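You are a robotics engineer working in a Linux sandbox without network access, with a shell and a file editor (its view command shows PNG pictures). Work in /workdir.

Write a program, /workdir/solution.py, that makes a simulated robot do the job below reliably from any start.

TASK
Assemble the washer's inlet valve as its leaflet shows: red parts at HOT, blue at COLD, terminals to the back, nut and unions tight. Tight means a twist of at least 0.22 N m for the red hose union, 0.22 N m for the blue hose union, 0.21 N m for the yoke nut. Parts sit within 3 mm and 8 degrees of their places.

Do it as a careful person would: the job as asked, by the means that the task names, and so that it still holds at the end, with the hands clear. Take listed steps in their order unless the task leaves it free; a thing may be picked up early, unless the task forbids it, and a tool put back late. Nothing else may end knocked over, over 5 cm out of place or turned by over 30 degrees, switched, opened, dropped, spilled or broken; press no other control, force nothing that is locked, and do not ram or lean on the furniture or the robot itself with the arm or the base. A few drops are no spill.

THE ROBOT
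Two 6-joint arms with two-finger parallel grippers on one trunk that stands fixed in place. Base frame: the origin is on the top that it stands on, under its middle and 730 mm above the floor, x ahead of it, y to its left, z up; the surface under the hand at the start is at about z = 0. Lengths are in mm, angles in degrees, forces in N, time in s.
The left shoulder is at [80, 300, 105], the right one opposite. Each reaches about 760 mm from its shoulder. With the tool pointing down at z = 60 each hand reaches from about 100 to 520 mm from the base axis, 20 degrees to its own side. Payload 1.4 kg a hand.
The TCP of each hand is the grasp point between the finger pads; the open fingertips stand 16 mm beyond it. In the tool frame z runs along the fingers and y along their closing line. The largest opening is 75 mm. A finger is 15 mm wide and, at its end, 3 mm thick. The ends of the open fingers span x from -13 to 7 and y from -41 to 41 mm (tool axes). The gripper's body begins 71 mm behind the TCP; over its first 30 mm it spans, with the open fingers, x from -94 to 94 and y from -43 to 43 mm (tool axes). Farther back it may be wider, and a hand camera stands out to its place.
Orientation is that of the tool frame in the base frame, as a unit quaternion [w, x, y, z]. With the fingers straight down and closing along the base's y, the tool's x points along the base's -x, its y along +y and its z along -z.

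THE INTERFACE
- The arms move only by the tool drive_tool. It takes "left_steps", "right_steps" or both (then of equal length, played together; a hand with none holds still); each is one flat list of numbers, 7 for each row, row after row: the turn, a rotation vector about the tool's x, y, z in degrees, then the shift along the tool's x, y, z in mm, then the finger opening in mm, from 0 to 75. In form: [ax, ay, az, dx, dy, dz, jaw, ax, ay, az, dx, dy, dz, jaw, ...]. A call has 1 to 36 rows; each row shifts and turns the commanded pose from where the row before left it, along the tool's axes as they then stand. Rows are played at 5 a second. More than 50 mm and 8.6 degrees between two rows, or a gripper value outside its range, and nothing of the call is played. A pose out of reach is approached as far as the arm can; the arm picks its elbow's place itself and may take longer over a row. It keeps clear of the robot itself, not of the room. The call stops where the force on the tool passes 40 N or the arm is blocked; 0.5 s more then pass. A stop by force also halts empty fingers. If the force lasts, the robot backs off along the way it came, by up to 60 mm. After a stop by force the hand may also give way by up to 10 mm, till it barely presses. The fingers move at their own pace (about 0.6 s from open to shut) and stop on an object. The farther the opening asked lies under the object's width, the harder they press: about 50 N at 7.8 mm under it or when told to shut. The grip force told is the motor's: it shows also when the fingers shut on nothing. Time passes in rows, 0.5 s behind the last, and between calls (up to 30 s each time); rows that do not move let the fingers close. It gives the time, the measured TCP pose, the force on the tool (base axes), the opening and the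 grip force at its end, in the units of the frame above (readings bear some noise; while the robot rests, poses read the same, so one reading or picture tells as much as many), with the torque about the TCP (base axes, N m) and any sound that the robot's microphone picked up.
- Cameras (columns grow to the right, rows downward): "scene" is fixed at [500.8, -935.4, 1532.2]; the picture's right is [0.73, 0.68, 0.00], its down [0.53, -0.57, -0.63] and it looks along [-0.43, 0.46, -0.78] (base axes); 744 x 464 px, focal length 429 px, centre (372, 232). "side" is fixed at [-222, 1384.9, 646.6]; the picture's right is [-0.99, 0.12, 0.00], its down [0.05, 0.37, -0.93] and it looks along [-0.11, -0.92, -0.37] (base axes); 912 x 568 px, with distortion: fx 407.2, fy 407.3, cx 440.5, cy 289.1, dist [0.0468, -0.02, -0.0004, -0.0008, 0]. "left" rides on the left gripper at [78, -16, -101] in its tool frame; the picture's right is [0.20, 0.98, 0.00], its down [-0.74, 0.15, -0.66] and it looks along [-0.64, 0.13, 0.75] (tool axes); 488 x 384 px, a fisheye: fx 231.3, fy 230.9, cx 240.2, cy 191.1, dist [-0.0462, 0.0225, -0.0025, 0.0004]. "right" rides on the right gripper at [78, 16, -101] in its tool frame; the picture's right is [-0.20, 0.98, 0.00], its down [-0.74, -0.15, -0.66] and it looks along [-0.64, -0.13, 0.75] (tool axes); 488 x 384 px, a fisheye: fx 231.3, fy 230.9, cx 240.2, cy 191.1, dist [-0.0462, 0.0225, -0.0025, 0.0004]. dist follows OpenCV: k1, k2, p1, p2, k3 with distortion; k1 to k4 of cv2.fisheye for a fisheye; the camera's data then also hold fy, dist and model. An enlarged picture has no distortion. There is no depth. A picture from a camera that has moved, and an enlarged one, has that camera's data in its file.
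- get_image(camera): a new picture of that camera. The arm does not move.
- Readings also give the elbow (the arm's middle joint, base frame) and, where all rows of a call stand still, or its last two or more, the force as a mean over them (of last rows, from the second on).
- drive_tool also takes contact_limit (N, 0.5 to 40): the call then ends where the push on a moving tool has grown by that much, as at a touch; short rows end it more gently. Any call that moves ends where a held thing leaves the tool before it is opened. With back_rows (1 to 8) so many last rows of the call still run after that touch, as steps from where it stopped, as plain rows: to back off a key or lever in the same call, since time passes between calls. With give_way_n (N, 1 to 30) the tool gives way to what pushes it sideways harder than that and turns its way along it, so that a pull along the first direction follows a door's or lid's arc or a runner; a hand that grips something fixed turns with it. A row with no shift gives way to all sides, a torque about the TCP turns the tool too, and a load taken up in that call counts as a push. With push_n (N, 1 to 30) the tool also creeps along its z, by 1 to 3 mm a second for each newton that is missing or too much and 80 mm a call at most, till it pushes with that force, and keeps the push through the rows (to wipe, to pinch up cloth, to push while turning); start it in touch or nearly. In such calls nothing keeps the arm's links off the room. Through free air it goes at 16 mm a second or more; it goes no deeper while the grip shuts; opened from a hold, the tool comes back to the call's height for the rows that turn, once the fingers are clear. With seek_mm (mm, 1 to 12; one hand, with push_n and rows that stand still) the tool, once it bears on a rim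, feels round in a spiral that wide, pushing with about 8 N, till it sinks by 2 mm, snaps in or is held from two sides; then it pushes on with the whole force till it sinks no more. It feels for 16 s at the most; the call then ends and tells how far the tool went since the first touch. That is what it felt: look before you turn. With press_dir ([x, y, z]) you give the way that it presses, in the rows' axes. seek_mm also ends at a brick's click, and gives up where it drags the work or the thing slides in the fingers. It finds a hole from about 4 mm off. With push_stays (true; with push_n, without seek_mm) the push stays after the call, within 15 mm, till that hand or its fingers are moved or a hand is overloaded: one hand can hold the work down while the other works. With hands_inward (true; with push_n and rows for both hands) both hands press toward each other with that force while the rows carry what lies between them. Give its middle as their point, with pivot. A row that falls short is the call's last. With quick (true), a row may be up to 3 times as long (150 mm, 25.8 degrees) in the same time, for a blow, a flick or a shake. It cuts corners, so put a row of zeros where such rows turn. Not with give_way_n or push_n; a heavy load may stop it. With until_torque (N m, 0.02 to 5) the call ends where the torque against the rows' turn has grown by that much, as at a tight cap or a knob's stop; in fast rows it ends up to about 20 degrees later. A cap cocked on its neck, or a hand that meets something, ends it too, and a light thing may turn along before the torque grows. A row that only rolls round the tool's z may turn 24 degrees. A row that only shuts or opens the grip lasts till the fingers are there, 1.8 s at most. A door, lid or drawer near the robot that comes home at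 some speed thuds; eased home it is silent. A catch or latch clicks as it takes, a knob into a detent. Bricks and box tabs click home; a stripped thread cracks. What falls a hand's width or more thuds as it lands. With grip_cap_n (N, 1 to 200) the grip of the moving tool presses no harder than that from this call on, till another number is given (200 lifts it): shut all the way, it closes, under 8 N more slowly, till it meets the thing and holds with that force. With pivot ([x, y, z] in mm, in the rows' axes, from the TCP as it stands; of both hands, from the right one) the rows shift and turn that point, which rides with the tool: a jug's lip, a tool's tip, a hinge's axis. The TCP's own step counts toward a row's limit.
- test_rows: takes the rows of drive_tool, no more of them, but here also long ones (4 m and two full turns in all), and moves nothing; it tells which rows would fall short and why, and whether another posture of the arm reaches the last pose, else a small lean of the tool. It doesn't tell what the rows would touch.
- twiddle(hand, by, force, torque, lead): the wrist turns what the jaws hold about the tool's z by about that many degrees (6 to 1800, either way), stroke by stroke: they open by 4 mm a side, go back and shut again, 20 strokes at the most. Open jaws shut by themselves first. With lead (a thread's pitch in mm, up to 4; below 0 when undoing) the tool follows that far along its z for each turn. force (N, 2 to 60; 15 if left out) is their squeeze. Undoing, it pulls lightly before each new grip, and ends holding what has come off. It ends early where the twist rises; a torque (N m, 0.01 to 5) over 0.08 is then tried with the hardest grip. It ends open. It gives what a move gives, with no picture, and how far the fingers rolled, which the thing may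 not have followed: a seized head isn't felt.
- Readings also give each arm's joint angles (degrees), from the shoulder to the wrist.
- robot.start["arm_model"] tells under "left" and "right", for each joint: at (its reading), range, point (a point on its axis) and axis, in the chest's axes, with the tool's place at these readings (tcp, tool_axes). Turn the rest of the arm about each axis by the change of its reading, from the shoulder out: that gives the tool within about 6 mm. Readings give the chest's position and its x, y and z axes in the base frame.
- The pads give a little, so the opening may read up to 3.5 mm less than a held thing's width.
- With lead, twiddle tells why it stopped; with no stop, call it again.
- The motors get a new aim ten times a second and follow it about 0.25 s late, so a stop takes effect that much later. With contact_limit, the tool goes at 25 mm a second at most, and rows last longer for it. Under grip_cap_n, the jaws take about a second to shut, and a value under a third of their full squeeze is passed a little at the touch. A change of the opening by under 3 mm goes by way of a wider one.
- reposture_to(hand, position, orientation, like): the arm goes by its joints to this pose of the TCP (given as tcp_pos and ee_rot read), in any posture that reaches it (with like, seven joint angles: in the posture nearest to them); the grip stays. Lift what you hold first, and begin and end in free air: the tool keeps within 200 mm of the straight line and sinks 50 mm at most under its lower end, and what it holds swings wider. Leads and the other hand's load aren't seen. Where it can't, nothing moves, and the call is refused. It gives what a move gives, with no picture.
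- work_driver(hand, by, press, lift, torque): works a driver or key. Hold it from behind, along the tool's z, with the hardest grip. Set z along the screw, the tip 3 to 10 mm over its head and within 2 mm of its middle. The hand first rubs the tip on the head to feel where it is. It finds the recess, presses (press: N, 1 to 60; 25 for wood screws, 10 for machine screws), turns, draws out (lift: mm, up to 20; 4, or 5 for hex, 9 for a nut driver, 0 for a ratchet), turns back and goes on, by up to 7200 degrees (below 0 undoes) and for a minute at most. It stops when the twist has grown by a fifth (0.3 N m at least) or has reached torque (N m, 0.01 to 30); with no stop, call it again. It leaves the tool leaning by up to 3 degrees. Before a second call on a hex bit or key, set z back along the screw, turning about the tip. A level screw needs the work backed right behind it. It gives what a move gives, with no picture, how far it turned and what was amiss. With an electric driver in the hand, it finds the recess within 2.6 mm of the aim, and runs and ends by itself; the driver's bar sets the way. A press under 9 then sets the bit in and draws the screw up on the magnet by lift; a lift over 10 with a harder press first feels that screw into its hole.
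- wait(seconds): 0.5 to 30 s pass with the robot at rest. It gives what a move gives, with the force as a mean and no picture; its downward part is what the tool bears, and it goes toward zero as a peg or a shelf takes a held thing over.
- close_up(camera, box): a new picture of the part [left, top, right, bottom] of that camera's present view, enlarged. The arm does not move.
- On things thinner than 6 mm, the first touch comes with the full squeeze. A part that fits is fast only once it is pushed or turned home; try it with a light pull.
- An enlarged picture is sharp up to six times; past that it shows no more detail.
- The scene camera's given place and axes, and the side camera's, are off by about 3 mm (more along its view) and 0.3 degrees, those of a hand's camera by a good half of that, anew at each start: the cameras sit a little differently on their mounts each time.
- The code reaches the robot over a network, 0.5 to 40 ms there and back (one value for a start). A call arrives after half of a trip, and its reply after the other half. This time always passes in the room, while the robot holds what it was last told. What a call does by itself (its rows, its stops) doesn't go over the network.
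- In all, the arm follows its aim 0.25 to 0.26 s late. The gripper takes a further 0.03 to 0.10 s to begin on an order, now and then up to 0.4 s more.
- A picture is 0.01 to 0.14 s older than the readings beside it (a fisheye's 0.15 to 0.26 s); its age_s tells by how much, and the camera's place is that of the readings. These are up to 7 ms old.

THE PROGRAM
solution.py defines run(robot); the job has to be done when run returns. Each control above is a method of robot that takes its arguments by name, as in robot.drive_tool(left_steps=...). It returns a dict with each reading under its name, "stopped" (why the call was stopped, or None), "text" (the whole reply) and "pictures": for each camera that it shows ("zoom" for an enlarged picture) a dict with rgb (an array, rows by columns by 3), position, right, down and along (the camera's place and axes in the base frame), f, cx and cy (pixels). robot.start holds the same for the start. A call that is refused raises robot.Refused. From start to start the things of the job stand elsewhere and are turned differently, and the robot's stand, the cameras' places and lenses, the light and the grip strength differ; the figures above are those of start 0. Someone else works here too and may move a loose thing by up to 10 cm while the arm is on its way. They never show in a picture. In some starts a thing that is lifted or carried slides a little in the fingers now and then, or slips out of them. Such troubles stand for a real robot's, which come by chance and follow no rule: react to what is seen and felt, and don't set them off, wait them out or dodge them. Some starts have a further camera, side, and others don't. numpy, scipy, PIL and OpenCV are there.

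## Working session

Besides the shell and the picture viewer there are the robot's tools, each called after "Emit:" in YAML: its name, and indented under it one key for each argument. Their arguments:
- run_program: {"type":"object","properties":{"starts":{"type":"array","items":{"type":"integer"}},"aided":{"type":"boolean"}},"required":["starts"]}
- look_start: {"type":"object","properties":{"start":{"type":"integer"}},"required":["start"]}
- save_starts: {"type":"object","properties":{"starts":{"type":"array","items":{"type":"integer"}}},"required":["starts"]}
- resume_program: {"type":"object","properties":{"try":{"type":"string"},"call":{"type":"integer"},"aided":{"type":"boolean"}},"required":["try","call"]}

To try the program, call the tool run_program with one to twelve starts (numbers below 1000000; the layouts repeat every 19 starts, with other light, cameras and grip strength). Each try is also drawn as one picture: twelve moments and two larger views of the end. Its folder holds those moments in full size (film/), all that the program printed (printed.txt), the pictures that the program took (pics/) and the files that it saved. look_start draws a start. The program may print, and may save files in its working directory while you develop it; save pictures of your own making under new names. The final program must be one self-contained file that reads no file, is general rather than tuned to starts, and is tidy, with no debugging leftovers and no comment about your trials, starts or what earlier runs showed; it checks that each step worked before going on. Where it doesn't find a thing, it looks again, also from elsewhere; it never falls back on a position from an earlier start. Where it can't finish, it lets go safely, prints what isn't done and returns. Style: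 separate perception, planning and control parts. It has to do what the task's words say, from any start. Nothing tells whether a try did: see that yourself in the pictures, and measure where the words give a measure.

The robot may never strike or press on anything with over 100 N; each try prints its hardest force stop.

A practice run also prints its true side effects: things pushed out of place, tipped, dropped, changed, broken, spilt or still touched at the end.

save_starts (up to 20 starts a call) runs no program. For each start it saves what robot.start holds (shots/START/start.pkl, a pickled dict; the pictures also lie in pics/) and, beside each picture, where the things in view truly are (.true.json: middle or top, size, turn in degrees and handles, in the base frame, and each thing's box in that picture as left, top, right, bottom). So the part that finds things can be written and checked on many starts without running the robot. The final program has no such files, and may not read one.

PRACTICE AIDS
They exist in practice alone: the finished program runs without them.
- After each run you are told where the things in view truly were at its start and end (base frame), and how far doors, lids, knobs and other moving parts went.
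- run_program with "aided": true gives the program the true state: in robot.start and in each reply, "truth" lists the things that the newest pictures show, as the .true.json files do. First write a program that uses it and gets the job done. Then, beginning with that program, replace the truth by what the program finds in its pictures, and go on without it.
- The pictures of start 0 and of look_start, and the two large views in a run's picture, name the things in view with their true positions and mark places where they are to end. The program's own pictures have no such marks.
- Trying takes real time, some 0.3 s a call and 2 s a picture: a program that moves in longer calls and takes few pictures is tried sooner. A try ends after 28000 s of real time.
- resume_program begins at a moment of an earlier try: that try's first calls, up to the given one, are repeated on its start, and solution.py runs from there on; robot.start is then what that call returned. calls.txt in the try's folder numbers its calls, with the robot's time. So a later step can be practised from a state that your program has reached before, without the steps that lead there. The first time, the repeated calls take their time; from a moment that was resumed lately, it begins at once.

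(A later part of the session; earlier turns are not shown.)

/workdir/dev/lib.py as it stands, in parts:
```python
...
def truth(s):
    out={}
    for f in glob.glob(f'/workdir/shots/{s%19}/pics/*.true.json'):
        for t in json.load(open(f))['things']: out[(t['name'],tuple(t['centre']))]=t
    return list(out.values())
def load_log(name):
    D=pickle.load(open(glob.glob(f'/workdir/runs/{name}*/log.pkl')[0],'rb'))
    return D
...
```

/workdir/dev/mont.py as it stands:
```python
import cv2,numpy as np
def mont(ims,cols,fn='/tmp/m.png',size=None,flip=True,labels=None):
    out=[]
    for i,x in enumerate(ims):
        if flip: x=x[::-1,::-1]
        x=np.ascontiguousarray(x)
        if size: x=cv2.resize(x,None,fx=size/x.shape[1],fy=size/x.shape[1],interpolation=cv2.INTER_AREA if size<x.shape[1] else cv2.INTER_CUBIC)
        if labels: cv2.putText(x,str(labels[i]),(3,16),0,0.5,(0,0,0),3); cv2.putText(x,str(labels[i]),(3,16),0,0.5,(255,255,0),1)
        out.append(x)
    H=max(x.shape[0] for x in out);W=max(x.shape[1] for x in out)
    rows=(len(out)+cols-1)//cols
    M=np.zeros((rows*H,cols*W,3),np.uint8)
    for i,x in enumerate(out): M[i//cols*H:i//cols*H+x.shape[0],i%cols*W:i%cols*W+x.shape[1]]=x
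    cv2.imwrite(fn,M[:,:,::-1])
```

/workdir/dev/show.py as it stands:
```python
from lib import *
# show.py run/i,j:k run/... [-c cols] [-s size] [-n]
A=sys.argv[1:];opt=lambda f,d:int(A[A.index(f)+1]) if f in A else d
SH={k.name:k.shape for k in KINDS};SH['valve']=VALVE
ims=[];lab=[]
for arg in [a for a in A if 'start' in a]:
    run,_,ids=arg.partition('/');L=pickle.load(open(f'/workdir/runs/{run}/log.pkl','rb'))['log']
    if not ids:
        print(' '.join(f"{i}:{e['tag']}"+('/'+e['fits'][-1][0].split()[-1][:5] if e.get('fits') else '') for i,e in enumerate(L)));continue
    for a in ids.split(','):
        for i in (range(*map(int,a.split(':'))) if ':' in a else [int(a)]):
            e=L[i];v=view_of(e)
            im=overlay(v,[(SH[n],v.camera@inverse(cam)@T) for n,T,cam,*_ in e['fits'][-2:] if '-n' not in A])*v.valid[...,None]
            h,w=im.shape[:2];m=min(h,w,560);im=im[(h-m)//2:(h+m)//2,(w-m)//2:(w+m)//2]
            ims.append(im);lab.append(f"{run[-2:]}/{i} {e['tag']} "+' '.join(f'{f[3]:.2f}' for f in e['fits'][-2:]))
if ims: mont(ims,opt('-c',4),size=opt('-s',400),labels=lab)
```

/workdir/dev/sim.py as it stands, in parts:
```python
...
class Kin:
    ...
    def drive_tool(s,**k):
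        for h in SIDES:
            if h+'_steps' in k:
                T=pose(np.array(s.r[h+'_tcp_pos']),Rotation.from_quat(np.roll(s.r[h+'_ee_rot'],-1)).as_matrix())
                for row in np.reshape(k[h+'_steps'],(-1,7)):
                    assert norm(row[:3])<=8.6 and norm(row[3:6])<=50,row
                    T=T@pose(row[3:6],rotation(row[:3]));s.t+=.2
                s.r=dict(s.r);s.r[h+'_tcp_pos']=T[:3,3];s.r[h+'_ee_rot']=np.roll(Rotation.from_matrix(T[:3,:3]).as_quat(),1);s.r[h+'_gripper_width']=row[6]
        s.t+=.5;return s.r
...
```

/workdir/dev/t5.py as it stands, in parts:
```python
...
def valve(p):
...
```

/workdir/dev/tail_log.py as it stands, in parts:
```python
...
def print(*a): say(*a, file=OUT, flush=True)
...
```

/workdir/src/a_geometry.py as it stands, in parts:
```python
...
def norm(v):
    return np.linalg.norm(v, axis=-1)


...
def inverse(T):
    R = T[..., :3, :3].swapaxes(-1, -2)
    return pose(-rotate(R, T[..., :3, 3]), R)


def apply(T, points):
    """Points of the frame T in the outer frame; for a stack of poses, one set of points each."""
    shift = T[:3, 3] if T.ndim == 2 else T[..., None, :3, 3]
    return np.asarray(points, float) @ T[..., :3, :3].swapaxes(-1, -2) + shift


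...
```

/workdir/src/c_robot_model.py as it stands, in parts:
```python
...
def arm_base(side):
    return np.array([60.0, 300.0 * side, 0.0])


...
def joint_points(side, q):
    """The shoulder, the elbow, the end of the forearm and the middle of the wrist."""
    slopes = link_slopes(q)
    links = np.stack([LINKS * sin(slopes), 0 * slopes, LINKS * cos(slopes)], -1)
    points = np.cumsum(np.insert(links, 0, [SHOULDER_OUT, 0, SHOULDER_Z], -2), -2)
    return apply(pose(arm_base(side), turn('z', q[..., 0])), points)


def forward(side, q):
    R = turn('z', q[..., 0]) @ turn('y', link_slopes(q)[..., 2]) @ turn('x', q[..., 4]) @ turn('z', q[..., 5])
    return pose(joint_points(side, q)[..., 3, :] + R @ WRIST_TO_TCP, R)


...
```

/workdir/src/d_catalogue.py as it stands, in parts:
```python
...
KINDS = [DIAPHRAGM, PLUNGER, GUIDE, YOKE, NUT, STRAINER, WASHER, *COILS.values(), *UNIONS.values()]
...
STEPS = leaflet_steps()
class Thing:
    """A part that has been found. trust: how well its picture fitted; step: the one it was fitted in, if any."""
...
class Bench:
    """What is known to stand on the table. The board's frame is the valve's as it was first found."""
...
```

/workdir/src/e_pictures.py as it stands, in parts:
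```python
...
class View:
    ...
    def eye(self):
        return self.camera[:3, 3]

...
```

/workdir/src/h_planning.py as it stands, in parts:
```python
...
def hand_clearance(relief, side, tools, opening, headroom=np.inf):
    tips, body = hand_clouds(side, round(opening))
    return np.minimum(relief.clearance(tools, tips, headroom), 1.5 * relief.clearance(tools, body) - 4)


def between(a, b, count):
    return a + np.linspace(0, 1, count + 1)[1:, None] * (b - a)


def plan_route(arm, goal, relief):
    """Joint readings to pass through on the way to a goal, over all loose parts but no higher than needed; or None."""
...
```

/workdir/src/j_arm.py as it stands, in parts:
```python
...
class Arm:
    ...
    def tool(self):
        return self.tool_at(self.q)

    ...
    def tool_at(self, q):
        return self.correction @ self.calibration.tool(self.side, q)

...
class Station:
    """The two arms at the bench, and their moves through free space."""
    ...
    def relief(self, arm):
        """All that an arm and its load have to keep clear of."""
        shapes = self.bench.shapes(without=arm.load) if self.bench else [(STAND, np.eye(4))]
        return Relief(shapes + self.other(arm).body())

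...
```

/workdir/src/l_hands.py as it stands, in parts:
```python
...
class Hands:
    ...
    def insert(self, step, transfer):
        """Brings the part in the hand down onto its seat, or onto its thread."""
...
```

```bash
cd /workdir && export OMP_NUM_THREADS=1 OPENBLAS_NUM_THREADS=1; rm -f /tmp/m.png; python3 dev/show.py 027_start3/113,114,116,117,119,120,121,122,124,127,129,130 -c 4 -s 380; cat > dev/w12.py <<'E'
from lib import *
D=load_log(sys.argv[1]);L=D['log']
for i in range(int(sys.argv[2]),int(sys.argv[3])):
    e=L[i];print(i,e['tag'],e['call'],e['t'],e['side'],e['q'].round(),e['tool'][:3,3].round(),'other',e['other'][0].round(),[(t['name'][:9],t['centre'],t['yaw']) for t in (e['truth'] or []) if t['name'] in sys.argv[4:]])
E
python3 dev/w12.py 027_start3 110 132 'valve body' 'coil yoke'
```

```text
110 insert 206 279.1 1 [-17.  20.  76.  79.  21. -16.] [365. 127. 158.] other [26. 34. 66. 68.  2.  9.] [('coil yoke', [279.0, -5.0, 22.0], -90.0)]
111 insert 207 279.1 -1 [26. 34. 66. 68.  2.  9.] [ 442. -124.   93.] other [-17.  20.  76.  79.  21. -16.] [('coil yoke', [279.0, -5.0, 22.0], -90.0)]
112 insert 214 286.8 1 [-17.  20.  76.  79.  21. -16.] [365. 127. 158.] other [25. 34. 70. 63.  2.  9.] [('coil yoke', [279.0, -5.0, 22.0], -90.0)]
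113 insert 215 286.8 -1 [25. 34. 70. 63.  2.  9.] [ 442. -128.   77.] other [-17.  20.  76.  79.  21. -16.] [('coil yoke', [279.0, -5.0, 22.0], -90.0)]
114 install 218 289.9 1 [-17.  20.  76.  79.  21. -16.] [365. 127. 158.] other [25. 34. 64. 69.  2.  9.] [('coil yoke', [279.0, -5.0, 22.0], -90.0)]
115 install 219 289.9 -1 [25. 34. 64. 69.  2.  9.] [ 445. -127.  106.] other [-17.  20.  76.  79.  21. -16.] [('coil yoke', [279.0, -5.0, 22.0], -90.0)]
116 confirm 222 296.4 -1 [79. 37. 63. 87. 24. 81.] [171.  70.  90.] other [ 25. -21. 105.  71.   0.  -0.] [('coil yoke', [277.0, -4.0, 22.0], -86.0)]
117 examine 223 296.4 -1 [79. 37. 63. 87. 24. 81.] [171.  70.  90.] other [ 25. -21. 105.  71.   0.  -0.] [('coil yoke', [277.0, -4.0, 22.0], -86.0)]
118 examine 224 296.4 -1 [79. 37. 63. 87. 24. 81.] [171.  70.  90.] other [ 25. -21. 105.  71.   0.  -0.] [('coil yoke', [277.0, -4.0, 22.0], -86.0)]
119 pick 227 311.7 -1 [81. 32. 84. 74. 30. 84.] [167.  35.  34.] other [ 25. -21. 105.  71.   0.  -0.] [('coil yoke', [277.0, -4.0, 22.0], -86.0)]
120 check_load 235 320.3 -1 [81. 35. 79. 80. 28. 84.] [161.  35.  40.] other [ 25. -21. 105.  71.   0.  -0.] [('coil yoke', [277.0, -4.0, 22.0], -86.0)]
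121 survey 244 337.8 1 [ -2. -10.  99.  82.   2.  -3.] [275. 283. 190.] other [-25. -19. 103.  71.  -0.   0.] [('coil yoke', [276.0, -4.0, 22.0], -86.0)]
122 examine 245 337.8 1 [ -2. -10.  99.  82.   2.  -3.] [275. 283. 190.] other [-25. -19. 103.  71.  -0.   0.] [('coil yoke', [276.0, -4.0, 22.0], -86.0)]
123 examine 246 337.8 1 [ -2. -10.  99.  82.   2.  -3.] [275. 283. 190.] other [-25. -19. 103.  71.  -0.   0.] [('coil yoke', [276.0, -4.0, 22.0], -86.0)]
124 confirm 249 346.0 -1 [66. 46. 49. 63.  0. -0.] [272. 151.  85.] other [ 25. -20. 105.  71.  -0.  -0.] [('coil yoke', [276.0, -4.0, 22.0], -86.0)]
125 examine 250 346.0 -1 [66. 46. 49. 63.  0. -0.] [272. 151.  85.] other [ 25. -20. 105.  71.  -0.  -0.] [('coil yoke', [276.0, -4.0, 22.0], -86.0)]
126 examine 251 346.0 -1 [66. 46. 49. 63.  0. -0.] [272. 151.  85.] other [ 25. -20. 105.  71.  -0.  -0.] [('coil yoke', [276.0, -4.0, 22.0], -86.0)]
127 pick 254 355.0 -1 [66. 45. 58. 55.  0. -1.] [276. 152.  53.] other [ 25. -20. 105.  71.  -0.  -0.] [('coil yoke', [276.0, -4.0, 22.0], -86.0)]
128 check_load 258 359.7 -1 [66. 44. 55. 57. -0. -2.] [279. 152.  76.] other [ 25. -20. 105.  71.  -0.  -0.] [('coil yoke', [276.0, -4.0, 22.0], -86.0)]
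129 check_base 261 366.0 1 [-17.  20.  76.  78.  21. -16.] [367. 131. 157.] other [36. 37. 57. 68. 12. 32.] [('coil yoke', [276.0, -4.0, 22.0], -86.0)]
130 check_base 262 366.0 -1 [36. 37. 57. 68. 12. 32.] [441. -47. 120.] other [-17.  20.  76.  78.  21. -16.] [('coil yoke', [276.0, -4.0, 22.0], -86.0)]
131 find_again 272 383.9 1 [-17.  20.  76.  79.  21. -16.] [366. 131. 158.] other [43. 24. 65. 69. 18. 40.] [('coil yoke', [276.0, -4.0, 22.0], -86.0)]
```

View /tmp/m.png

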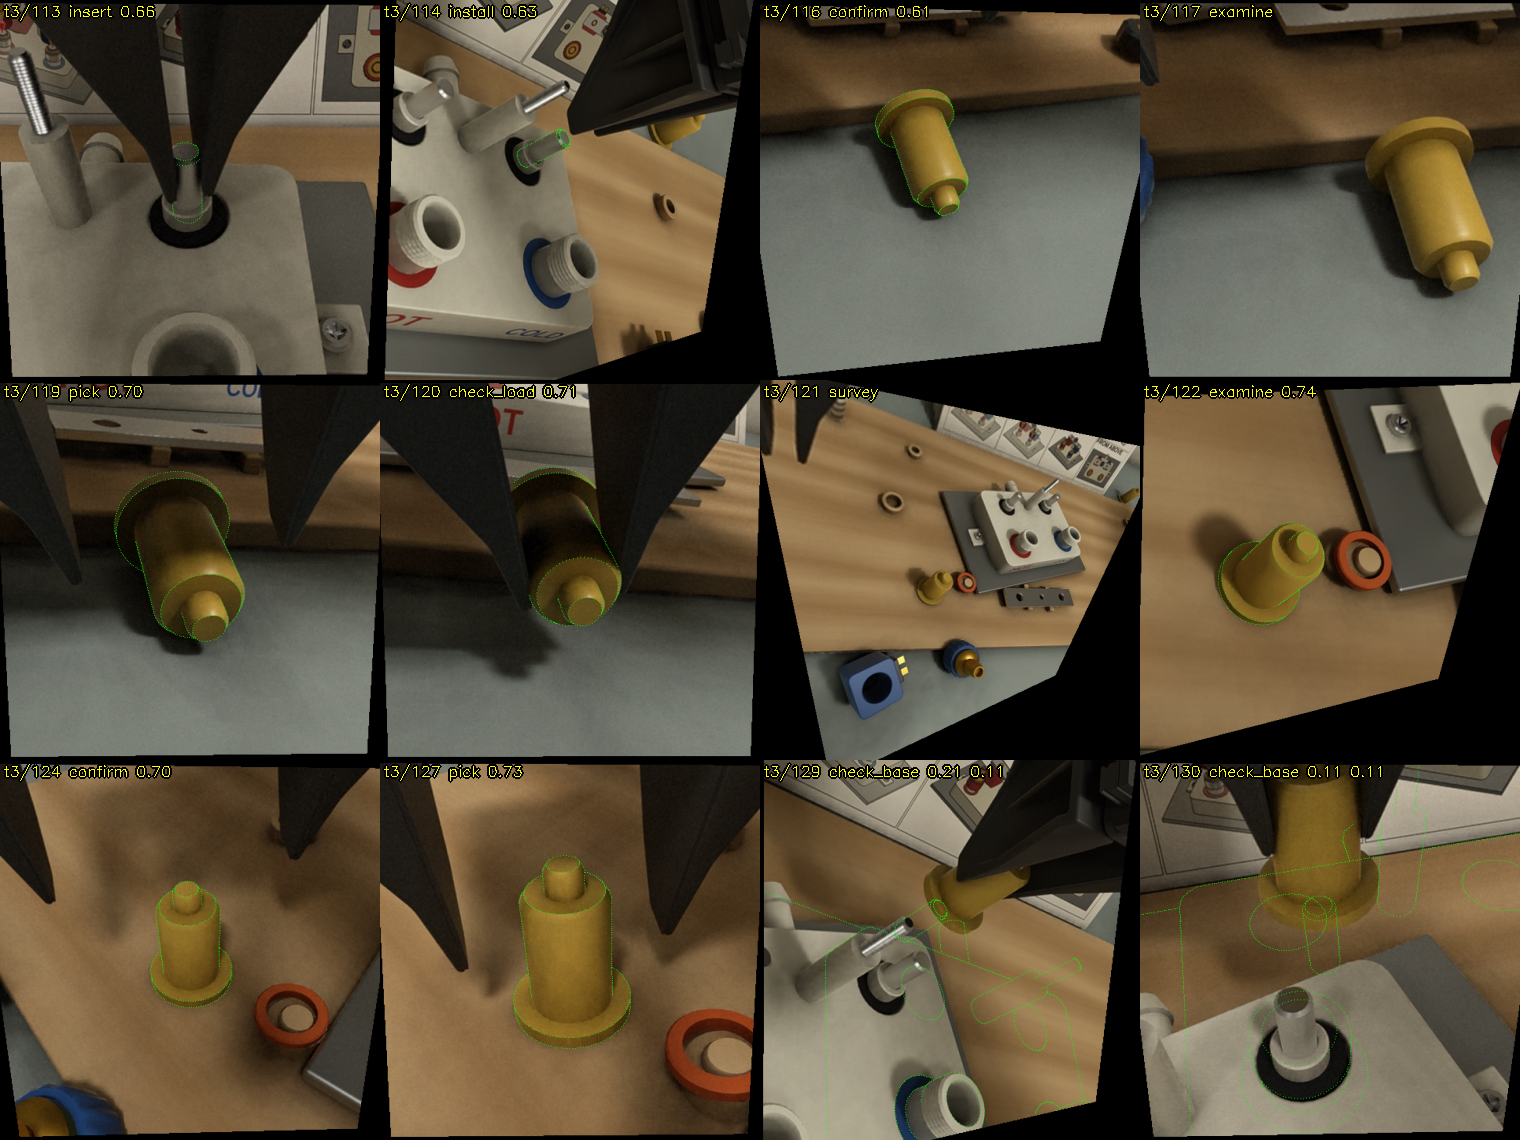

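```bash
cd /workdir && export OMP_NUM_THREADS=1 OPENBLAS_NUM_THREADS=1; sed -n 217,224p runs/027_start3/calls.txt | cut -c1-600; cat > dev/w13.py <<'E'
from lib import *
from sim import Kin
D=load_log('027_start3');L=D['log'];e=L[115];e2=L[116]
r=Kin(3);st=Station(r);b=st.bench=Bench(e['valve']);b.board=e['board']
K={k.name:k for k in KINDS}
for n,T,s in e2['things']:
    t=Thing(K[n],T,.7);t.step=None if s is None else STEPS[s];b.things.append(t)
print(b.valve[:3,3])
def put(arm,q,tool):
    T=forward(arm.side,q);r.r[arm.name+'_tcp_pos']=T[:3,3];r.r[arm.name+'_ee_rot']=np.roll(Rotation.from_matrix(T[:3,:3]).as_quat(),1)
    for a in st.arms:a.reading=r.r
    arm.correction=np.eye(4);arm.correction=tool@inverse(arm.tool)
put(st.arms[0],*e2['other'][:2]);put(st.arms[1],e['q'],e['tool'])
arm=st.arms[1];rel=st.relief(arm)
stops=plan_route(arm,e2['q'],rel)
for s in [arm.q,*stops]: print(s.round(),arm.tool_at(s)[:3,3].round())
path=np.vstack([between(a,c,12) for a,c in zip([arm.q,*stops],stops)]);T=arm.tool_at(path)
for t,c,q in zip(T,hand_clearance(rel,-1,T,75),path): print(t[:3,3].round(),c,joint_points(-1,q)[1:].round().tolist())
E
python3 dev/w13.py
```

```text
217 289.9 s drive_tool
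218 289.9 s close_up
219 290.0 s close_up
220 293.4 s drive_tool
221 296.4 s drive_tool
222 296.4 s close_up
223 296.8 s close_up
224 302.8 s close_up
[414.93 -86.96  48.  ]
[25. 34. 64. 69.  2.  9.] [ 445. -127.  106.]
[79. 37. 63. 87. 24. 81.] [170.  81. 102.]
[ 427. -100.  105.] 12.0 [[207.0, -216.0, 323.0], [424.0, -91.0, 349.0], [437.0, -84.0, 276.0]]
[407. -74. 104.] 12.0 [[200.0, -204.0, 322.0], [408.0, -63.0, 347.0], [418.0, -56.0, 274.0]]
[386. -50. 103.] 12.0 [[193.0, -193.0, 322.0], [389.0, -36.0, 346.0], [397.0, -29.0, 273.0]]
[364. -29. 103.] 18.0 [[185.0, -183.0, 321.0], [368.0, -11.0, 345.0], [374.0, -5.0, 271.0]]
[341.  -9. 102.] 18.0 [[176.0, -173.0, 321.0], [345.0, 13.0, 343.0], [349.0, 17.0, 270.0]]
[318.  10. 102.] 18.0 [[166.0, -164.0, 320.0], [321.0, 35.0, 342.0], [323.0, 38.0, 268.0]]
[294.  26. 102.] 18.0 [[156.0, -155.0, 320.0], [294.0, 54.0, 341.0], [295.0, 56.0, 267.0]]
[269.  41. 101.] 18.0 [[145.0, -148.0, 319.0], [266.0, 72.0, 339.0], [266.0, 72.0, 265.0]]
[244.  53. 101.] 18.0 [[133.0, -141.0, 319.0], [237.0, 88.0, 338.0], [236.0, 86.0, 264.0]]
[219.  64. 101.] 18.0 [[120.0, -135.0, 318.0], [207.0, 101.0, 337.0], [206.0, 97.0, 263.0]]
[195.  74. 102.] 18.0 [[108.0, -130.0, 318.0], [176.0, 112.0, 335.0], [174.0, 106.0, 262.0]]
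[170.  81. 102.] 18.0 [[95.0, -126.0, 317.0], [144.0, 121.0, 334.0], [142.0, 112.0, 261.0]]
```

```bash
cd /workdir && export OMP_NUM_THREADS=1 OPENBLAS_NUM_THREADS=1; cat dev/data.py; ls runs/027_start3/pics | head -5; du -sh runs; df -h /workdir | tail -1; python3 - <<'E'
import sys;sys.path.insert(0,'dev')
from lib import *
for s in range(19):
    for t in truth(s):
        if t.get('tilt',0)>5: print(s,t)
print([t for t in truth(7) if 'valve' in t['name'] or 'board' in t['name']])
E
```

```text
from lib import *
RUNS=sorted(glob.glob('/workdir/runs/02[123]_start*'),key=lambda d:int(d.split('start')[1]))
def logs():
    for d in RUNS: yield int(d.split('start')[1]),pickle.load(open(d+'/log.pkl','rb'))['log']
def world(e):
    vx,vy=e['valve'][:2,3];c=[372+50*round((vx-369)/50),20+50*round((vy-20)/50)]
    return e['valve']@inverse(pose([c[0]-3.,c[1],VALVE_TOP]))
def kname(n): return n.replace('red ','').replace('blue ','')
def tpose(t):
    k=t['name'];R=turn('z',t['yaw']+90) if 'coil' in k else turn('z',t['yaw']+30)
    c=np.array(t['centre'],float)-(R@[7.5,0,0] if k.endswith('coil') else 0);c[2]=t['foot_top_z'][0]
    return pose(c,R)
def zooms():
    return [(s,i,e) for s,L in logs() for i,e in enumerate(L) if e['tag']=='zoom']
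000_left.json
000_left.png
000_right.json
000_right.png
000_scene.json
4.1G	runs
/dev/vda        252G  5.8G   76G   8% /
0 {'name': 'diaphragm', 'centre': [204.0, -210.0, 14.0], 'size': [26.0, 26.0, 16.0], 'yaw': 95.0, 'tilt': 44, 'foot_top_z': [-2.0, 30.0]}
0 {'name': 'blue hose union', 'centre': [195.0, 231.0, 28.0], 'size': [36.0, 36.0, 45.0], 'yaw': 125.0, 'tilt': 26, 'foot_top_z': [-3.0, 59.0]}
1 {'name': 'red coil', 'centre': [566.0, -268.0, 23.0], 'size': [38.0, 53.0, 34.0], 'yaw': 170.0, 'tilt': 20, 'foot_top_z': [0.0, 46.0]}
2 {'name': 'yoke nut', 'centre': [204.0, -130.0, 13.0], 'size': [28.0, 28.0, 17.0], 'yaw': 58.0, 'tilt': 54, 'foot_top_z': [-8.0, 34.0]}
3 {'name': 'plunger guide', 'centre': [175.0, 30.0, 13.0], 'size': [33.0, 31.0, 46.0], 'yaw': -116.0, 'tilt': 98, 'foot_top_z': [-11.0, 36.0]}
3 {'name': 'blue coil', 'centre': [188.0, 213.0, 22.0], 'size': [38.0, 53.0, 34.0], 'yaw': -157.0, 'tilt': 19, 'foot_top_z': [0.0, 45.0]}
3 {'name': 'blue hose union', 'centre': [195.0, 126.0, 28.0], 'size': [36.0, 36.0, 45.0], 'yaw': 56.0, 'tilt': 26, 'foot_top_z': [-3.0, 59.0]}
6 {'name': 'diaphragm', 'centre': [205.0, 246.0, 14.0], 'size': [26.0, 26.0, 16.0], 'yaw': 64.0, 'tilt': 46, 'foot_top_z': [-4.0, 33.0]}
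6 {'name': 'blue coil', 'centre': [559.0, 250.0, 26.0], 'size': [38.0, 53.0, 34.0], 'yaw': 63.0, 'tilt': 16, 'foot_top_z': [0.0, 51.0], 'box': [168, 195, 204, 233]}
7 {'name': 'plunger guide', 'centre': [169.0, 201.0, 13.0], 'size': [33.0, 31.0, 46.0], 'yaw': -103.0, 'tilt': 98, 'foot_top_z': [-5.0, 32.0]}
7 {'name': 'blue hose union', 'centre': [134.0, 347.0, 15.0], 'size': [36.0, 36.0, 45.0], 'yaw': -48.0, 'tilt': 113, 'foot_top_z': [-17.0, 47.0]}
8 {'name': 'blue coil', 'centre': [181.0, 60.0, 20.0], 'size': [38.0, 53.0, 34.0], 'yaw': 126.0, 'tilt': 21, 'foot_top_z': [-5.0, 46.0]}
9 {'name': 'plunger guide', 'centre': [595.0, 300.0, 13.0], 'size': [33.0, 31.0, 46.0], 'yaw': 113.0, 'tilt': 98, 'foot_top_z': [-11.0, 36.0], 'box': [211, 211, 234, 240]}
9 {'name': 'red coil', 'centre': [191.0, 44.0, 23.0], 'size': [38.0, 53.0, 34.0], 'yaw': 127.0, 'tilt': 18, 'foot_top_z': [-4.0, 49.0]}
9 {'name': 'blue hose union', 'centre': [194.0, 233.0, 28.0], 'size': [36.0, 36.0, 45.0], 'yaw': -42.0, 'tilt': 23, 'foot_top_z': [-3.0, 58.0]}
10 {'name': 'diaphragm', 'centre': [517.0, 352.0, 11.0], 'size': [26.0, 26.0, 16.0], 'yaw': -39.0, 'tilt': 121, 'foot_top_z': [-9.0, 31.0], 'box': [243, 184, 263, 204]}
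11 {'name': 'diaphragm', 'centre': [566.0, 356.0, 11.0], 'size': [26.0, 26.0, 16.0], 'yaw': 37.0, 'tilt': 123, 'foot_top_z': [-7.0, 29.0], 'box': [243, 217, 261, 236]}
13 {'name': 'red coil', 'centre': [568.0, -382.0, 23.0], 'size': [38.0, 53.0, 34.0], 'yaw': 31.0, 'tilt': 20, 'foot_top_z': [0.0, 46.0]}
13 {'name': 'yoke nut', 'centre': [204.0, -234.0, 13.0], 'size': [28.0, 28.0, 17.0], 'yaw': -91.0, 'tilt': 57, 'foot_top_z': [-6.0, 32.0]}
14 {'name': 'blue hose union', 'centre': [193.0, 279.0, 28.0], 'size': [36.0, 36.0, 45.0], 'yaw': -17.0, 'tilt': 23, 'foot_top_z': [-2.0, 57.0]}
15 {'name': 'diaphragm', 'centre': [204.0, 126.0, 14.0], 'size': [26.0, 26.0, 16.0], 'yaw': -97.0, 'tilt': 42, 'foot_top_z': [-2.0, 30.0]}
15 {'name': 'plunger guide', 'centre': [591.0, 304.0, 13.0], 'size': [33.0, 31.0, 46.0], 'yaw': -81.0, 'tilt': 98, 'foot_top_z': [-5.0, 32.0], 'box': [210, 224, 234, 253]}
15 {'name': 'strainer', 'centre': [176.0, 324.0, 8.0], 'size': [17.0, 17.0, 31.0], 'yaw': -90.0, 'tilt': 90, 'foot_top_z': [-2.0, 18.0]}
15 {'name': 'blue hose union', 'centre': [195.0, 262.0, 28.0], 'size': [36.0, 36.0, 45.0], 'yaw': -163.0, 'tilt': 26, 'foot_top_z': [-2.0, 58.0]}
17 {'name': 'blue coil', 'centre': [198.0, -11.0, 26.0], 'size': [38.0, 53.0, 34.0], 'yaw': -59.0, 'tilt': 16, 'foot_top_z': [0.0, 51.0]}
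18 {'name': 'diaphragm', 'centre': [202.0, -357.0, 14.0], 'size': [26.0, 26.0, 16.0], 'yaw': 78.0, 'tilt': 36, 'foot_top_z': [-2.0, 29.0]}
[]
```

```bash
cd /workdir && export OMP_NUM_THREADS=1 OPENBLAS_NUM_THREADS=1; rm -f /tmp/m.png; python3 - <<'E'
import cv2,numpy as np
a=cv2.imread('shots/7/pics/000_scene.png');b=cv2.imread('start0/pics/000_side.png')
import glob
s=[f for f in glob.glob('shots/*/pics/000_side.png')];b=cv2.imread(s[0])
a=cv2.resize(a[120:330,230:540],None,fx=3,fy=3,interpolation=cv2.INTER_CUBIC);b=cv2.resize(b[170:380,170:480],None,fx=3,fy=3,interpolation=cv2.INTER_CUBIC)
cv2.imwrite('/tmp/m.png',np.hstack([a,b]))
E
python3 dev/w10.py
```

```text
fing_col 75.7 hits 923 free 89 hits left 849 of 2929
q0 -86.8 hits 417 free 21 hits left 432 of 2491
fing_plate 22.4 hits 53 free 13 hits left 379 of 2425
cam_col 37.8 hits 20 free 3 hits left 359 of 2402
cam_plate 16.1 hits 6 free 0 hits left 353 of 2396
palm_upper 46.3 hits 59 free 18 hits left 294 of 2319
palm_plate 10.4 hits 1 free 0 hits left 293 of 2318
cam_upper 11.9 hits 1 free 0 hits left 292 of 2317
-q0 -106.3 hits 1 free 0 hits left 291 of 2316
[-82. -40. 140.  58.   8. -51.]
[ 48. -11. 130.  80.  16.  17.]
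[-48. -26. 149.  64.  18. -63.]
[ -85.  -27.  149.   49.  -13. -100.]
[ 36.  -8. 139.  60.  -0.  25.]
[-84. -17. 134.  66.   9. -49.]
[-60.  -7. 136.  71.   4.  30.]
[-45. -11. 136.  69.   8. -38.]
[-74.   6. 132.  77. -11.  29.]
[ -14.  -32.  139.   78.  -17. -100.]
[ 76.  -6. 144.  61.  21. -24.]
[ 31. -54. 151.  59.  -6. 105.]
```

View /tmp/m.png

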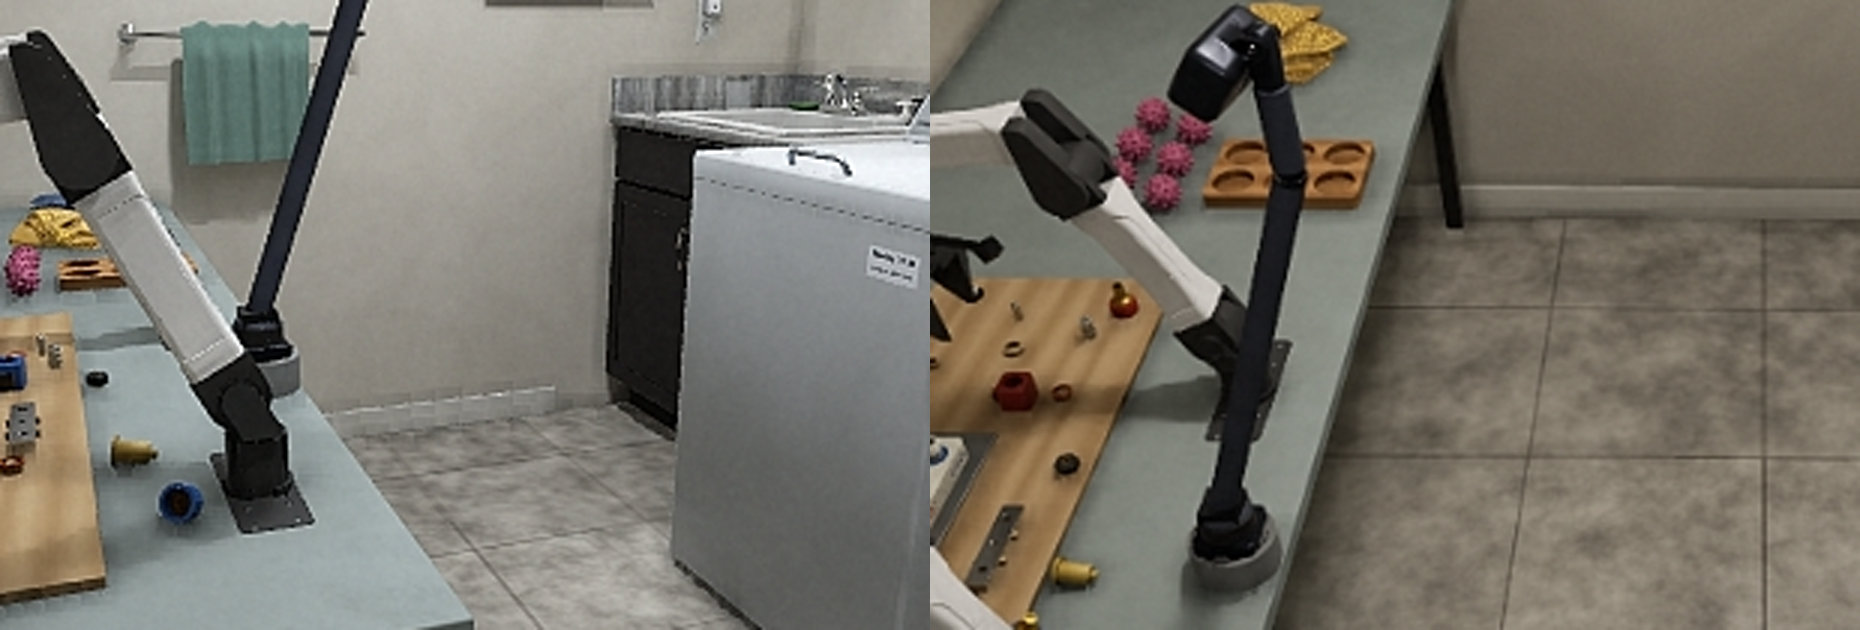

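```bash
cd /workdir && export OMP_NUM_THREADS=1 OPENBLAS_NUM_THREADS=1; cat dev/x7.py; cat > dev/w14.py <<'E'
from lib import *
D=sum([pickle.load(open(f'/workdir/runs/028_start{s}/tests.pkl','rb')) for s in (4,12)],[])
q=np.array([d[0] for d in D]);hit=np.array(["would meet" in d[1] for d in D]);ok=np.array(['short: row 2' not in d[1] for d in D])
q,hit=q[ok],hit[ok];T=forward(1,q)
print(len(q),hit.sum())
P=apply(T,np.array([[-34,0,-57.],[100,-20,-95],[-80,0,-60],[0,0,0],[-40,0,-150]]))
base=arm_base(1)
def col(p,top): return np.hypot(norm((p-base)[...,:2]),np.maximum(p[...,2]-top,0))
F=dict(palm=col(P[:,0],110),cam=col(P[:,1],110),back=col(P[:,2],110),tcp=col(P[:,3],110),x=np.where(np.abs(P[:,0,1])<260,P[:,0,0],999),xc=np.where(np.abs(P[:,1,1])<260,P[:,1,0],999),q0=q[:,0],q2=-q[:,2])
for k,f in F.items():
    e=np.percentile(f,[0,10,20,30,40,50,60,70,80,90,100]);print(k,[(round(b),round(hit[(f>=a)&(f<=b)].mean(),2)) for a,b in zip(e,e[1:])])
for th in [dict(palm=140,cam=80,x=90),dict(palm=150,cam=90,x=100),dict(palm=150,cam=90,x=100,xc=40),dict(palm=140,cam=90,back=120,x=100,xc=40),dict(palm=160,cam=100,x=110,xc=50),dict(palm=140,cam=100,back=125,x=110,xc=50)]:
    good=np.all([F[k]>v for k,v in th.items()],0);print(th,'pass',good.sum(),'hits',hit[good].sum(),'free lost',(~good&~hit).sum())
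    if hit[good].sum()<15:
        for i in np.flatnonzero(good&hit): print('   ',q[i].round(),{k:round(f[i]) for k,f in F.items()})
E
python3 dev/w14.py
```

```text
import pickle, time
def run(robot):
    st = Station(robot); arm = st.arms[0]; rng = np.random.default_rng(int(abs(robot.start['left_tcp_pos'][0]) * 10 + abs(robot.start['right_tcp_pos'][1]) * 1000))
    n = 200000
    b, r, z = rng.uniform(-110, 60, n), rng.uniform(60, 210, n), rng.uniform(8, 110, n)
    T = pose(arm_base(1) + np.c_[r * cos(b), r * sin(b), z], hand_axes(rng.uniform(-180, 180, n), rng.uniform(-50, 50, n), rng.uniform(-25, 25, n)))
    q = joints(1, T); ok = (joint_room(q) > 4) & (norm(forward(1, q)[:, :3, 3] - T[:, :3, 3]) < 0.5); q = q[ok]; T = T[ok]
    P = np.vstack([fingers(40).vertices, PALM.cloud(20), CAMERAS[1].vertices])
    out = []; t0 = time.time()
    for qi, Ti in zip(q, T):
        W = apply(Ti, P); d = norm((W - arm_base(1))[:, :2])[W[:, 2] < 170].min()
        if not 35 < d < 125 or W[:, 2].min() < 0: continue
        path = forward(1, np.vstack([arm.q, between(arm.q, qi * [1, 0, 0, 0, 1, 1] + arm.q * [0, 1, 1, 1, 0, 0], 2), qi]))
        steps = inverse(path[:-1]) @ path[1:]
        rows = np.c_[rotation_vector(steps[:, :3, :3]), steps[:, :3, 3], np.full(len(steps), 40)].round(3)
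        try: text = robot.test_rows(left_steps=rows.ravel().tolist())['text']
        except robot.Refused as e: text = 'REFUSED ' + str(e)
        out.append((qi, text))
        if time.time() - t0 > 200: break
    pickle.dump(out, open('tests.pkl', 'wb')); print(len(out))
3537 1368
palm [(112, np.float64(1.0)), (125, np.float64(0.94)), (135, np.float64(0.61)), (145, np.float64(0.39)), (154, np.float64(0.24)), (164, np.float64(0.18)), (173, np.float64(0.14)), (183, np.float64(0.11)), (199, np.float64(0.16)), (249, np.float64(0.1))]
cam [(89, np.float64(0.44)), (104, np.float64(0.4)), (117, np.float64(0.38)), (129, np.float64(0.36)), (143, np.float64(0.4)), (158, np.float64(0.4)), (176, np.float64(0.4)), (196, np.float64(0.41)), (221, np.float64(0.38)), (300, np.float64(0.29))]
back [(125, np.float64(0.94)), (141, np.float64(0.73)), (154, np.float64(0.53)), (165, np.float64(0.52)), (176, np.float64(0.33)), (186, np.float64(0.22)), (200, np.float64(0.18)), (216, np.float64(0.15)), (238, np.float64(0.16)), (295, np.float64(0.11))]
tcp [(93, np.float64(0.87)), (111, np.float64(0.72)), (123, np.float64(0.57)), (133, np.float64(0.42)), (144, np.float64(0.35)), (153, np.float64(0.24)), (165, np.float64(0.23)), (178, np.float64(0.18)), (190, np.float64(0.18)), (210, np.float64(0.12))]
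x [(97, np.float64(0.8)), (131, np.float64(0.56)), (160, np.float64(0.53)), (192, np.float64(0.23)), (999, np.float64(0.29)), (999, np.float64(0.34)), (999, np.float64(0.34)), (999, np.float64(0.34)), (999, np.float64(0.34)), (999, np.float64(0.34))]
xc [(40, np.float64(0.6)), (97, np.float64(0.41)), (145, np.float64(0.36)), (199, np.float64(0.33)), (999, np.float64(0.36)), (999, np.float64(0.37)), (999, np.float64(0.37)), (999, np.float64(0.37)), (999, np.float64(0.37)), (999, np.float64(0.37))]
q0 [(-79, np.float64(0.77)), (-62, np.float64(0.42)), (-46, np.float64(0.35)), (-31, np.float64(0.32)), (-16, np.float64(0.31)), (0, np.float64(0.31)), (16, np.float64(0.27)), (33, np.float64(0.28)), (55, np.float64(0.31)), (130, np.float64(0.52))]
q2 [(-152, np.float64(0.59)), (-147, np.float64(0.56)), (-144, np.float64(0.56)), (-141, np.float64(0.51)), (-139, np.float64(0.45)), (-136, np.float64(0.38)), (-133, np.float64(0.33)), (-131, np.float64(0.22)), (-126, np.float64(0.13)), (-113, np.float64(0.14))]
{'palm': 140, 'cam': 80, 'x': 90} pass 1948 hits 167 free lost 388
{'palm': 150, 'cam': 90, 'x': 100} pass 1489 hits 70 free lost 750
{'palm': 150, 'cam': 90, 'x': 100, 'xc': 40} pass 1399 hits 57 free lost 827
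{'palm': 140, 'cam': 90, 'back': 120, 'x': 100, 'xc': 40} pass 1672 hits 111 free lost 608
{'palm': 160, 'cam': 100, 'x': 110, 'xc': 50} pass 1017 hits 22 free lost 1174
{'palm': 140, 'cam': 100, 'back': 125, 'x': 110, 'xc': 50} pass 1515 hits 88 free lost 742
```

```bash
cd /workdir && awk '/== plunger guide at/{c++} c>=1' runs/027_start7/out.txt | grep -v recognise | head -42 | cut -c1-420; python3 - <<'E'
import pickle,collections,re
D=sum([pickle.load(open(f'/workdir/runs/028_start{s}/tests.pkl','rb')) for s in (4,12)],[])
c=collections.Counter(re.sub(r'[-\d.]+','N',d[1]) for d in D)
for k,v in c.most_common(12): print(v,k[:400])
E
```

```text
== plunger guide at HOT call 216 t 305.0 real 510 cpu 134 pics 122
   plan left staging at [178. 198.  16.] tilt 97 lean 60 stroke 0.0 [-85. -28. 152.  55. -41. -66.] [-79.  32.  94.  63. -35.  72.]
   plan left staging at [180. 195.  17.] tilt 97 lean 60 stroke 0.0 [-84. -27. 151.  54. -41. -65.] [-79.  31.  94.  63. -35.  72.]
    fit pick plunger guide [123] 0.64 [-1.9   3.56 -3.8  -2.03  1.02 -0.53]
      [223] drive_tool left hand out of reach, approached as far as the arm can: row 1 (row 1: the arm would meet the robot's body; short by 9.0 mm and 2.0 degrees)
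    fit pick plunger guide [124] 0.63 [-0.16  0.2  -0.09 -0.51  0.12  0.02]
      [225] drive_tool left hand out of reach, approached as far as the arm can: row 1 (row 1: the arm would meet the robot's body; short by 16.0 mm and 3.0 degrees)
     line pick [-0.79 -9.54 13.38  2.02  0.69 -1.21] F [ 6.4 -7.3 33.8] M [0.62 4.48 0.46] w 42.9 ff 0.1
      [226] drive_tool left hand out of reach, approached as far as the arm can: row 1 (row 1: the arm would meet the robot's body; short by 17.0 mm and 2.0 degrees)
     line pick [-0.79 -9.54 13.38  2.02  0.69 -1.21] F [ 5.4 -7.7 33.7] M [0.65 4.52 0.45] w 42.9 ff 0.0
      [227] drive_tool left hand out of reach, approached as far as the arm can: row 1 (row 1: the arm would meet the robot's body; short by 14.0 mm and 2.0 degrees)
     line pick [-0.79 -9.54 13.38  2.02  0.69 -1.21] F [ 5.8 -8.5 33.4] M [0.63 4.53 0.51] w 42.9 ff 0.1
      [228] drive_tool left hand out of reach, approached as far as the arm can: row 1 (row 1: the arm would meet the robot's body; short by 17.0 mm and 2.0 degrees)
     line pick [-0.79 -9.54 13.38  2.02  0.69 -1.21] F [ 7.2 -7.3 33.8] M [0.64 4.52 0.49] w 42.9 ff 0.2
      [229] drive_tool left hand out of reach, approached as far as the arm can: row 1 (row 1: the arm would meet the robot's body; short by 15.0 mm and 2.0 degrees)
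     line pick [-0.79 -9.54 13.38  2.02  0.69 -1.21] F [ 7.1 -7.  34.1] M [0.68 4.52 0.48] w 42.9 ff 0.1
      [230] stopped: stopped in row 2 (left hand): the force on the tool passed its limit at 49 N (the readings are from after the 
     shut F [-6.9 -2.5 17.7] M [0.1  0.1  0.04] w 7.4 ff 17.0
plunger guide at HOT: the grip failed
   survey done; missing [] 17 call 235 t 329.7 real 530 cpu 138 pics 127
== plunger guide at HOT call 235 t 329.7 real 530 cpu 138 pics 127
   plan left staging at [178. 189.  16.] tilt 97 lean 60 stroke 0.0 [-88. -25. 152.  53. -43. -61.] [-79.  31.  94.  63. -35.  72.]
   plan left staging at [179. 187.  17.] tilt 97 lean 60 stroke 0.0 [-87. -24. 151.  53. -43. -60.] [-79.  31.  94.  63. -35.  72.]
      [239] drive_tool left hand out of reach, approached as far as the arm can: row 2 (row 2: the arm would meet the robot's body; short by 3.0 mm and 0.0 degrees)
    fit pick plunger guide [128] 0.6 [-0.15  0.16 -0.86  0.95 -0.14 -0.06]
      [241] drive_tool left hand out of reach, approached as far as the arm can: row 1 (row 1: the arm would meet the robot's body; short by 11.0 mm and 0.0 degrees)
     line pick [-1.33 -6.68 19.32 -0.9   0.19 -0.16] F [ 0.5 -1.   6.1] M [0.14 0.78 0.09] w 29.2 ff 0.0
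      [242] drive_tool left hand out of reach, approached as far as the arm can: row 1 (row 1: the arm would meet the robot's body; short by 11.0 mm and 0.0 degrees)
     line pick [-1.33 -6.68 19.32 -0.9   0.19 -0.16] F [ 0.4 -1.1  6. ] M [0.13 0.76 0.12] w 29.2 ff 0.2
      [243] drive_tool left hand out of reach, approached as far as the arm can: row 1 (row 1: the arm would meet the robot's body; short by 10.0 mm and 0.0 degrees)
     line pick [-1.33 -6.68 19.32 -0.9   0.19 -0.16] F [ 0.2 -0.9  5.7] M [0.15 0.75 0.13] w 29.2 ff 0.0
      [244] drive_tool left hand out of reach, approached as far as the arm can: row 1 (row 1: the arm would meet the robot's body; short by 11.0 mm and 0.0 degrees)
     line pick [-1.33 -6.68 19.32 -0.9   0.19 -0.16] F [ 0.7 -1.   6.4] M [0.13 0.75 0.14] w 29.2 ff 0.0
      [245] drive_tool left hand out of reach, approached as far as the arm can: row 1 (row 1: the arm would meet the robot's body; short by 10.0 mm and 0.0 degrees)
     line pick [-1.33 -6.68 19.32 -0.9   0.19 -0.16] F [-0.1 -1.7  6.3] M [0.17 0.77 0.14] w 29.2 ff 0.1
     shut F [-0.5 -4.7  8.1] M [0.23 0.95 0.2 ] w 0.0 ff 44.3
plunger guide at HOT: the grip failed
   survey done; missing [] 17 call 251 t 347.8 real 547 cpu 141 pics 131
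== plunger guide at HOT call 251 t 347.8 real 547 cpu 141 pics 131
   plan left staging at [180. 187.  15.] tilt 98 lean 60 stroke 0.0 [-85. -33. 154.  50. -41. -56.] [-79.  31.  94.  63. -35.  72.]
   plan left staging at [180. 187.  17.] tilt 97 lean 60 stroke 0.0 [-85. -33. 154.  50. -41. -56.] [-79.  31.  94.  63. -35.  72.]
      [255] drive_tool left hand out of reach, approached as far as the arm can: row 2 (row 2: the arm would meet the robot's body; short by 12.0 mm and 0.0 degrees)
2169 every row is in reach
745 left hand would fall short: row N (row N: the arm would meet the robot's body; short by N mm and N degrees; no clear posture reaches the last pose from here; it does with the tool turned by [N, N, N] degrees about the base axes)
538 left hand would fall short: row N (row N: the arm would meet the robot's body; short by N mm and N degrees; no clear posture reaches the last pose from here)
149 left hand would fall short: row N, N (row N: the arm would meet the robot's body; short by N mm and N degrees; another posture of the arm reaches the last pose)
129 left hand would fall short: row N, N (row N: the arm would meet the robot's body; short by N mm and N degrees; no clear posture reaches the last pose from here; it does with the tool turned by [N, N, N] degrees about the base axes)
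125 left hand would fall short: row N, N (row N: the arm would meet the robot's body; short by N mm and N degrees; no clear posture reaches the last pose from here)
86 left hand would fall short: row N (row N: the arm would meet the robot's body; short by N mm and N degrees; another posture of the arm reaches the last pose)
```

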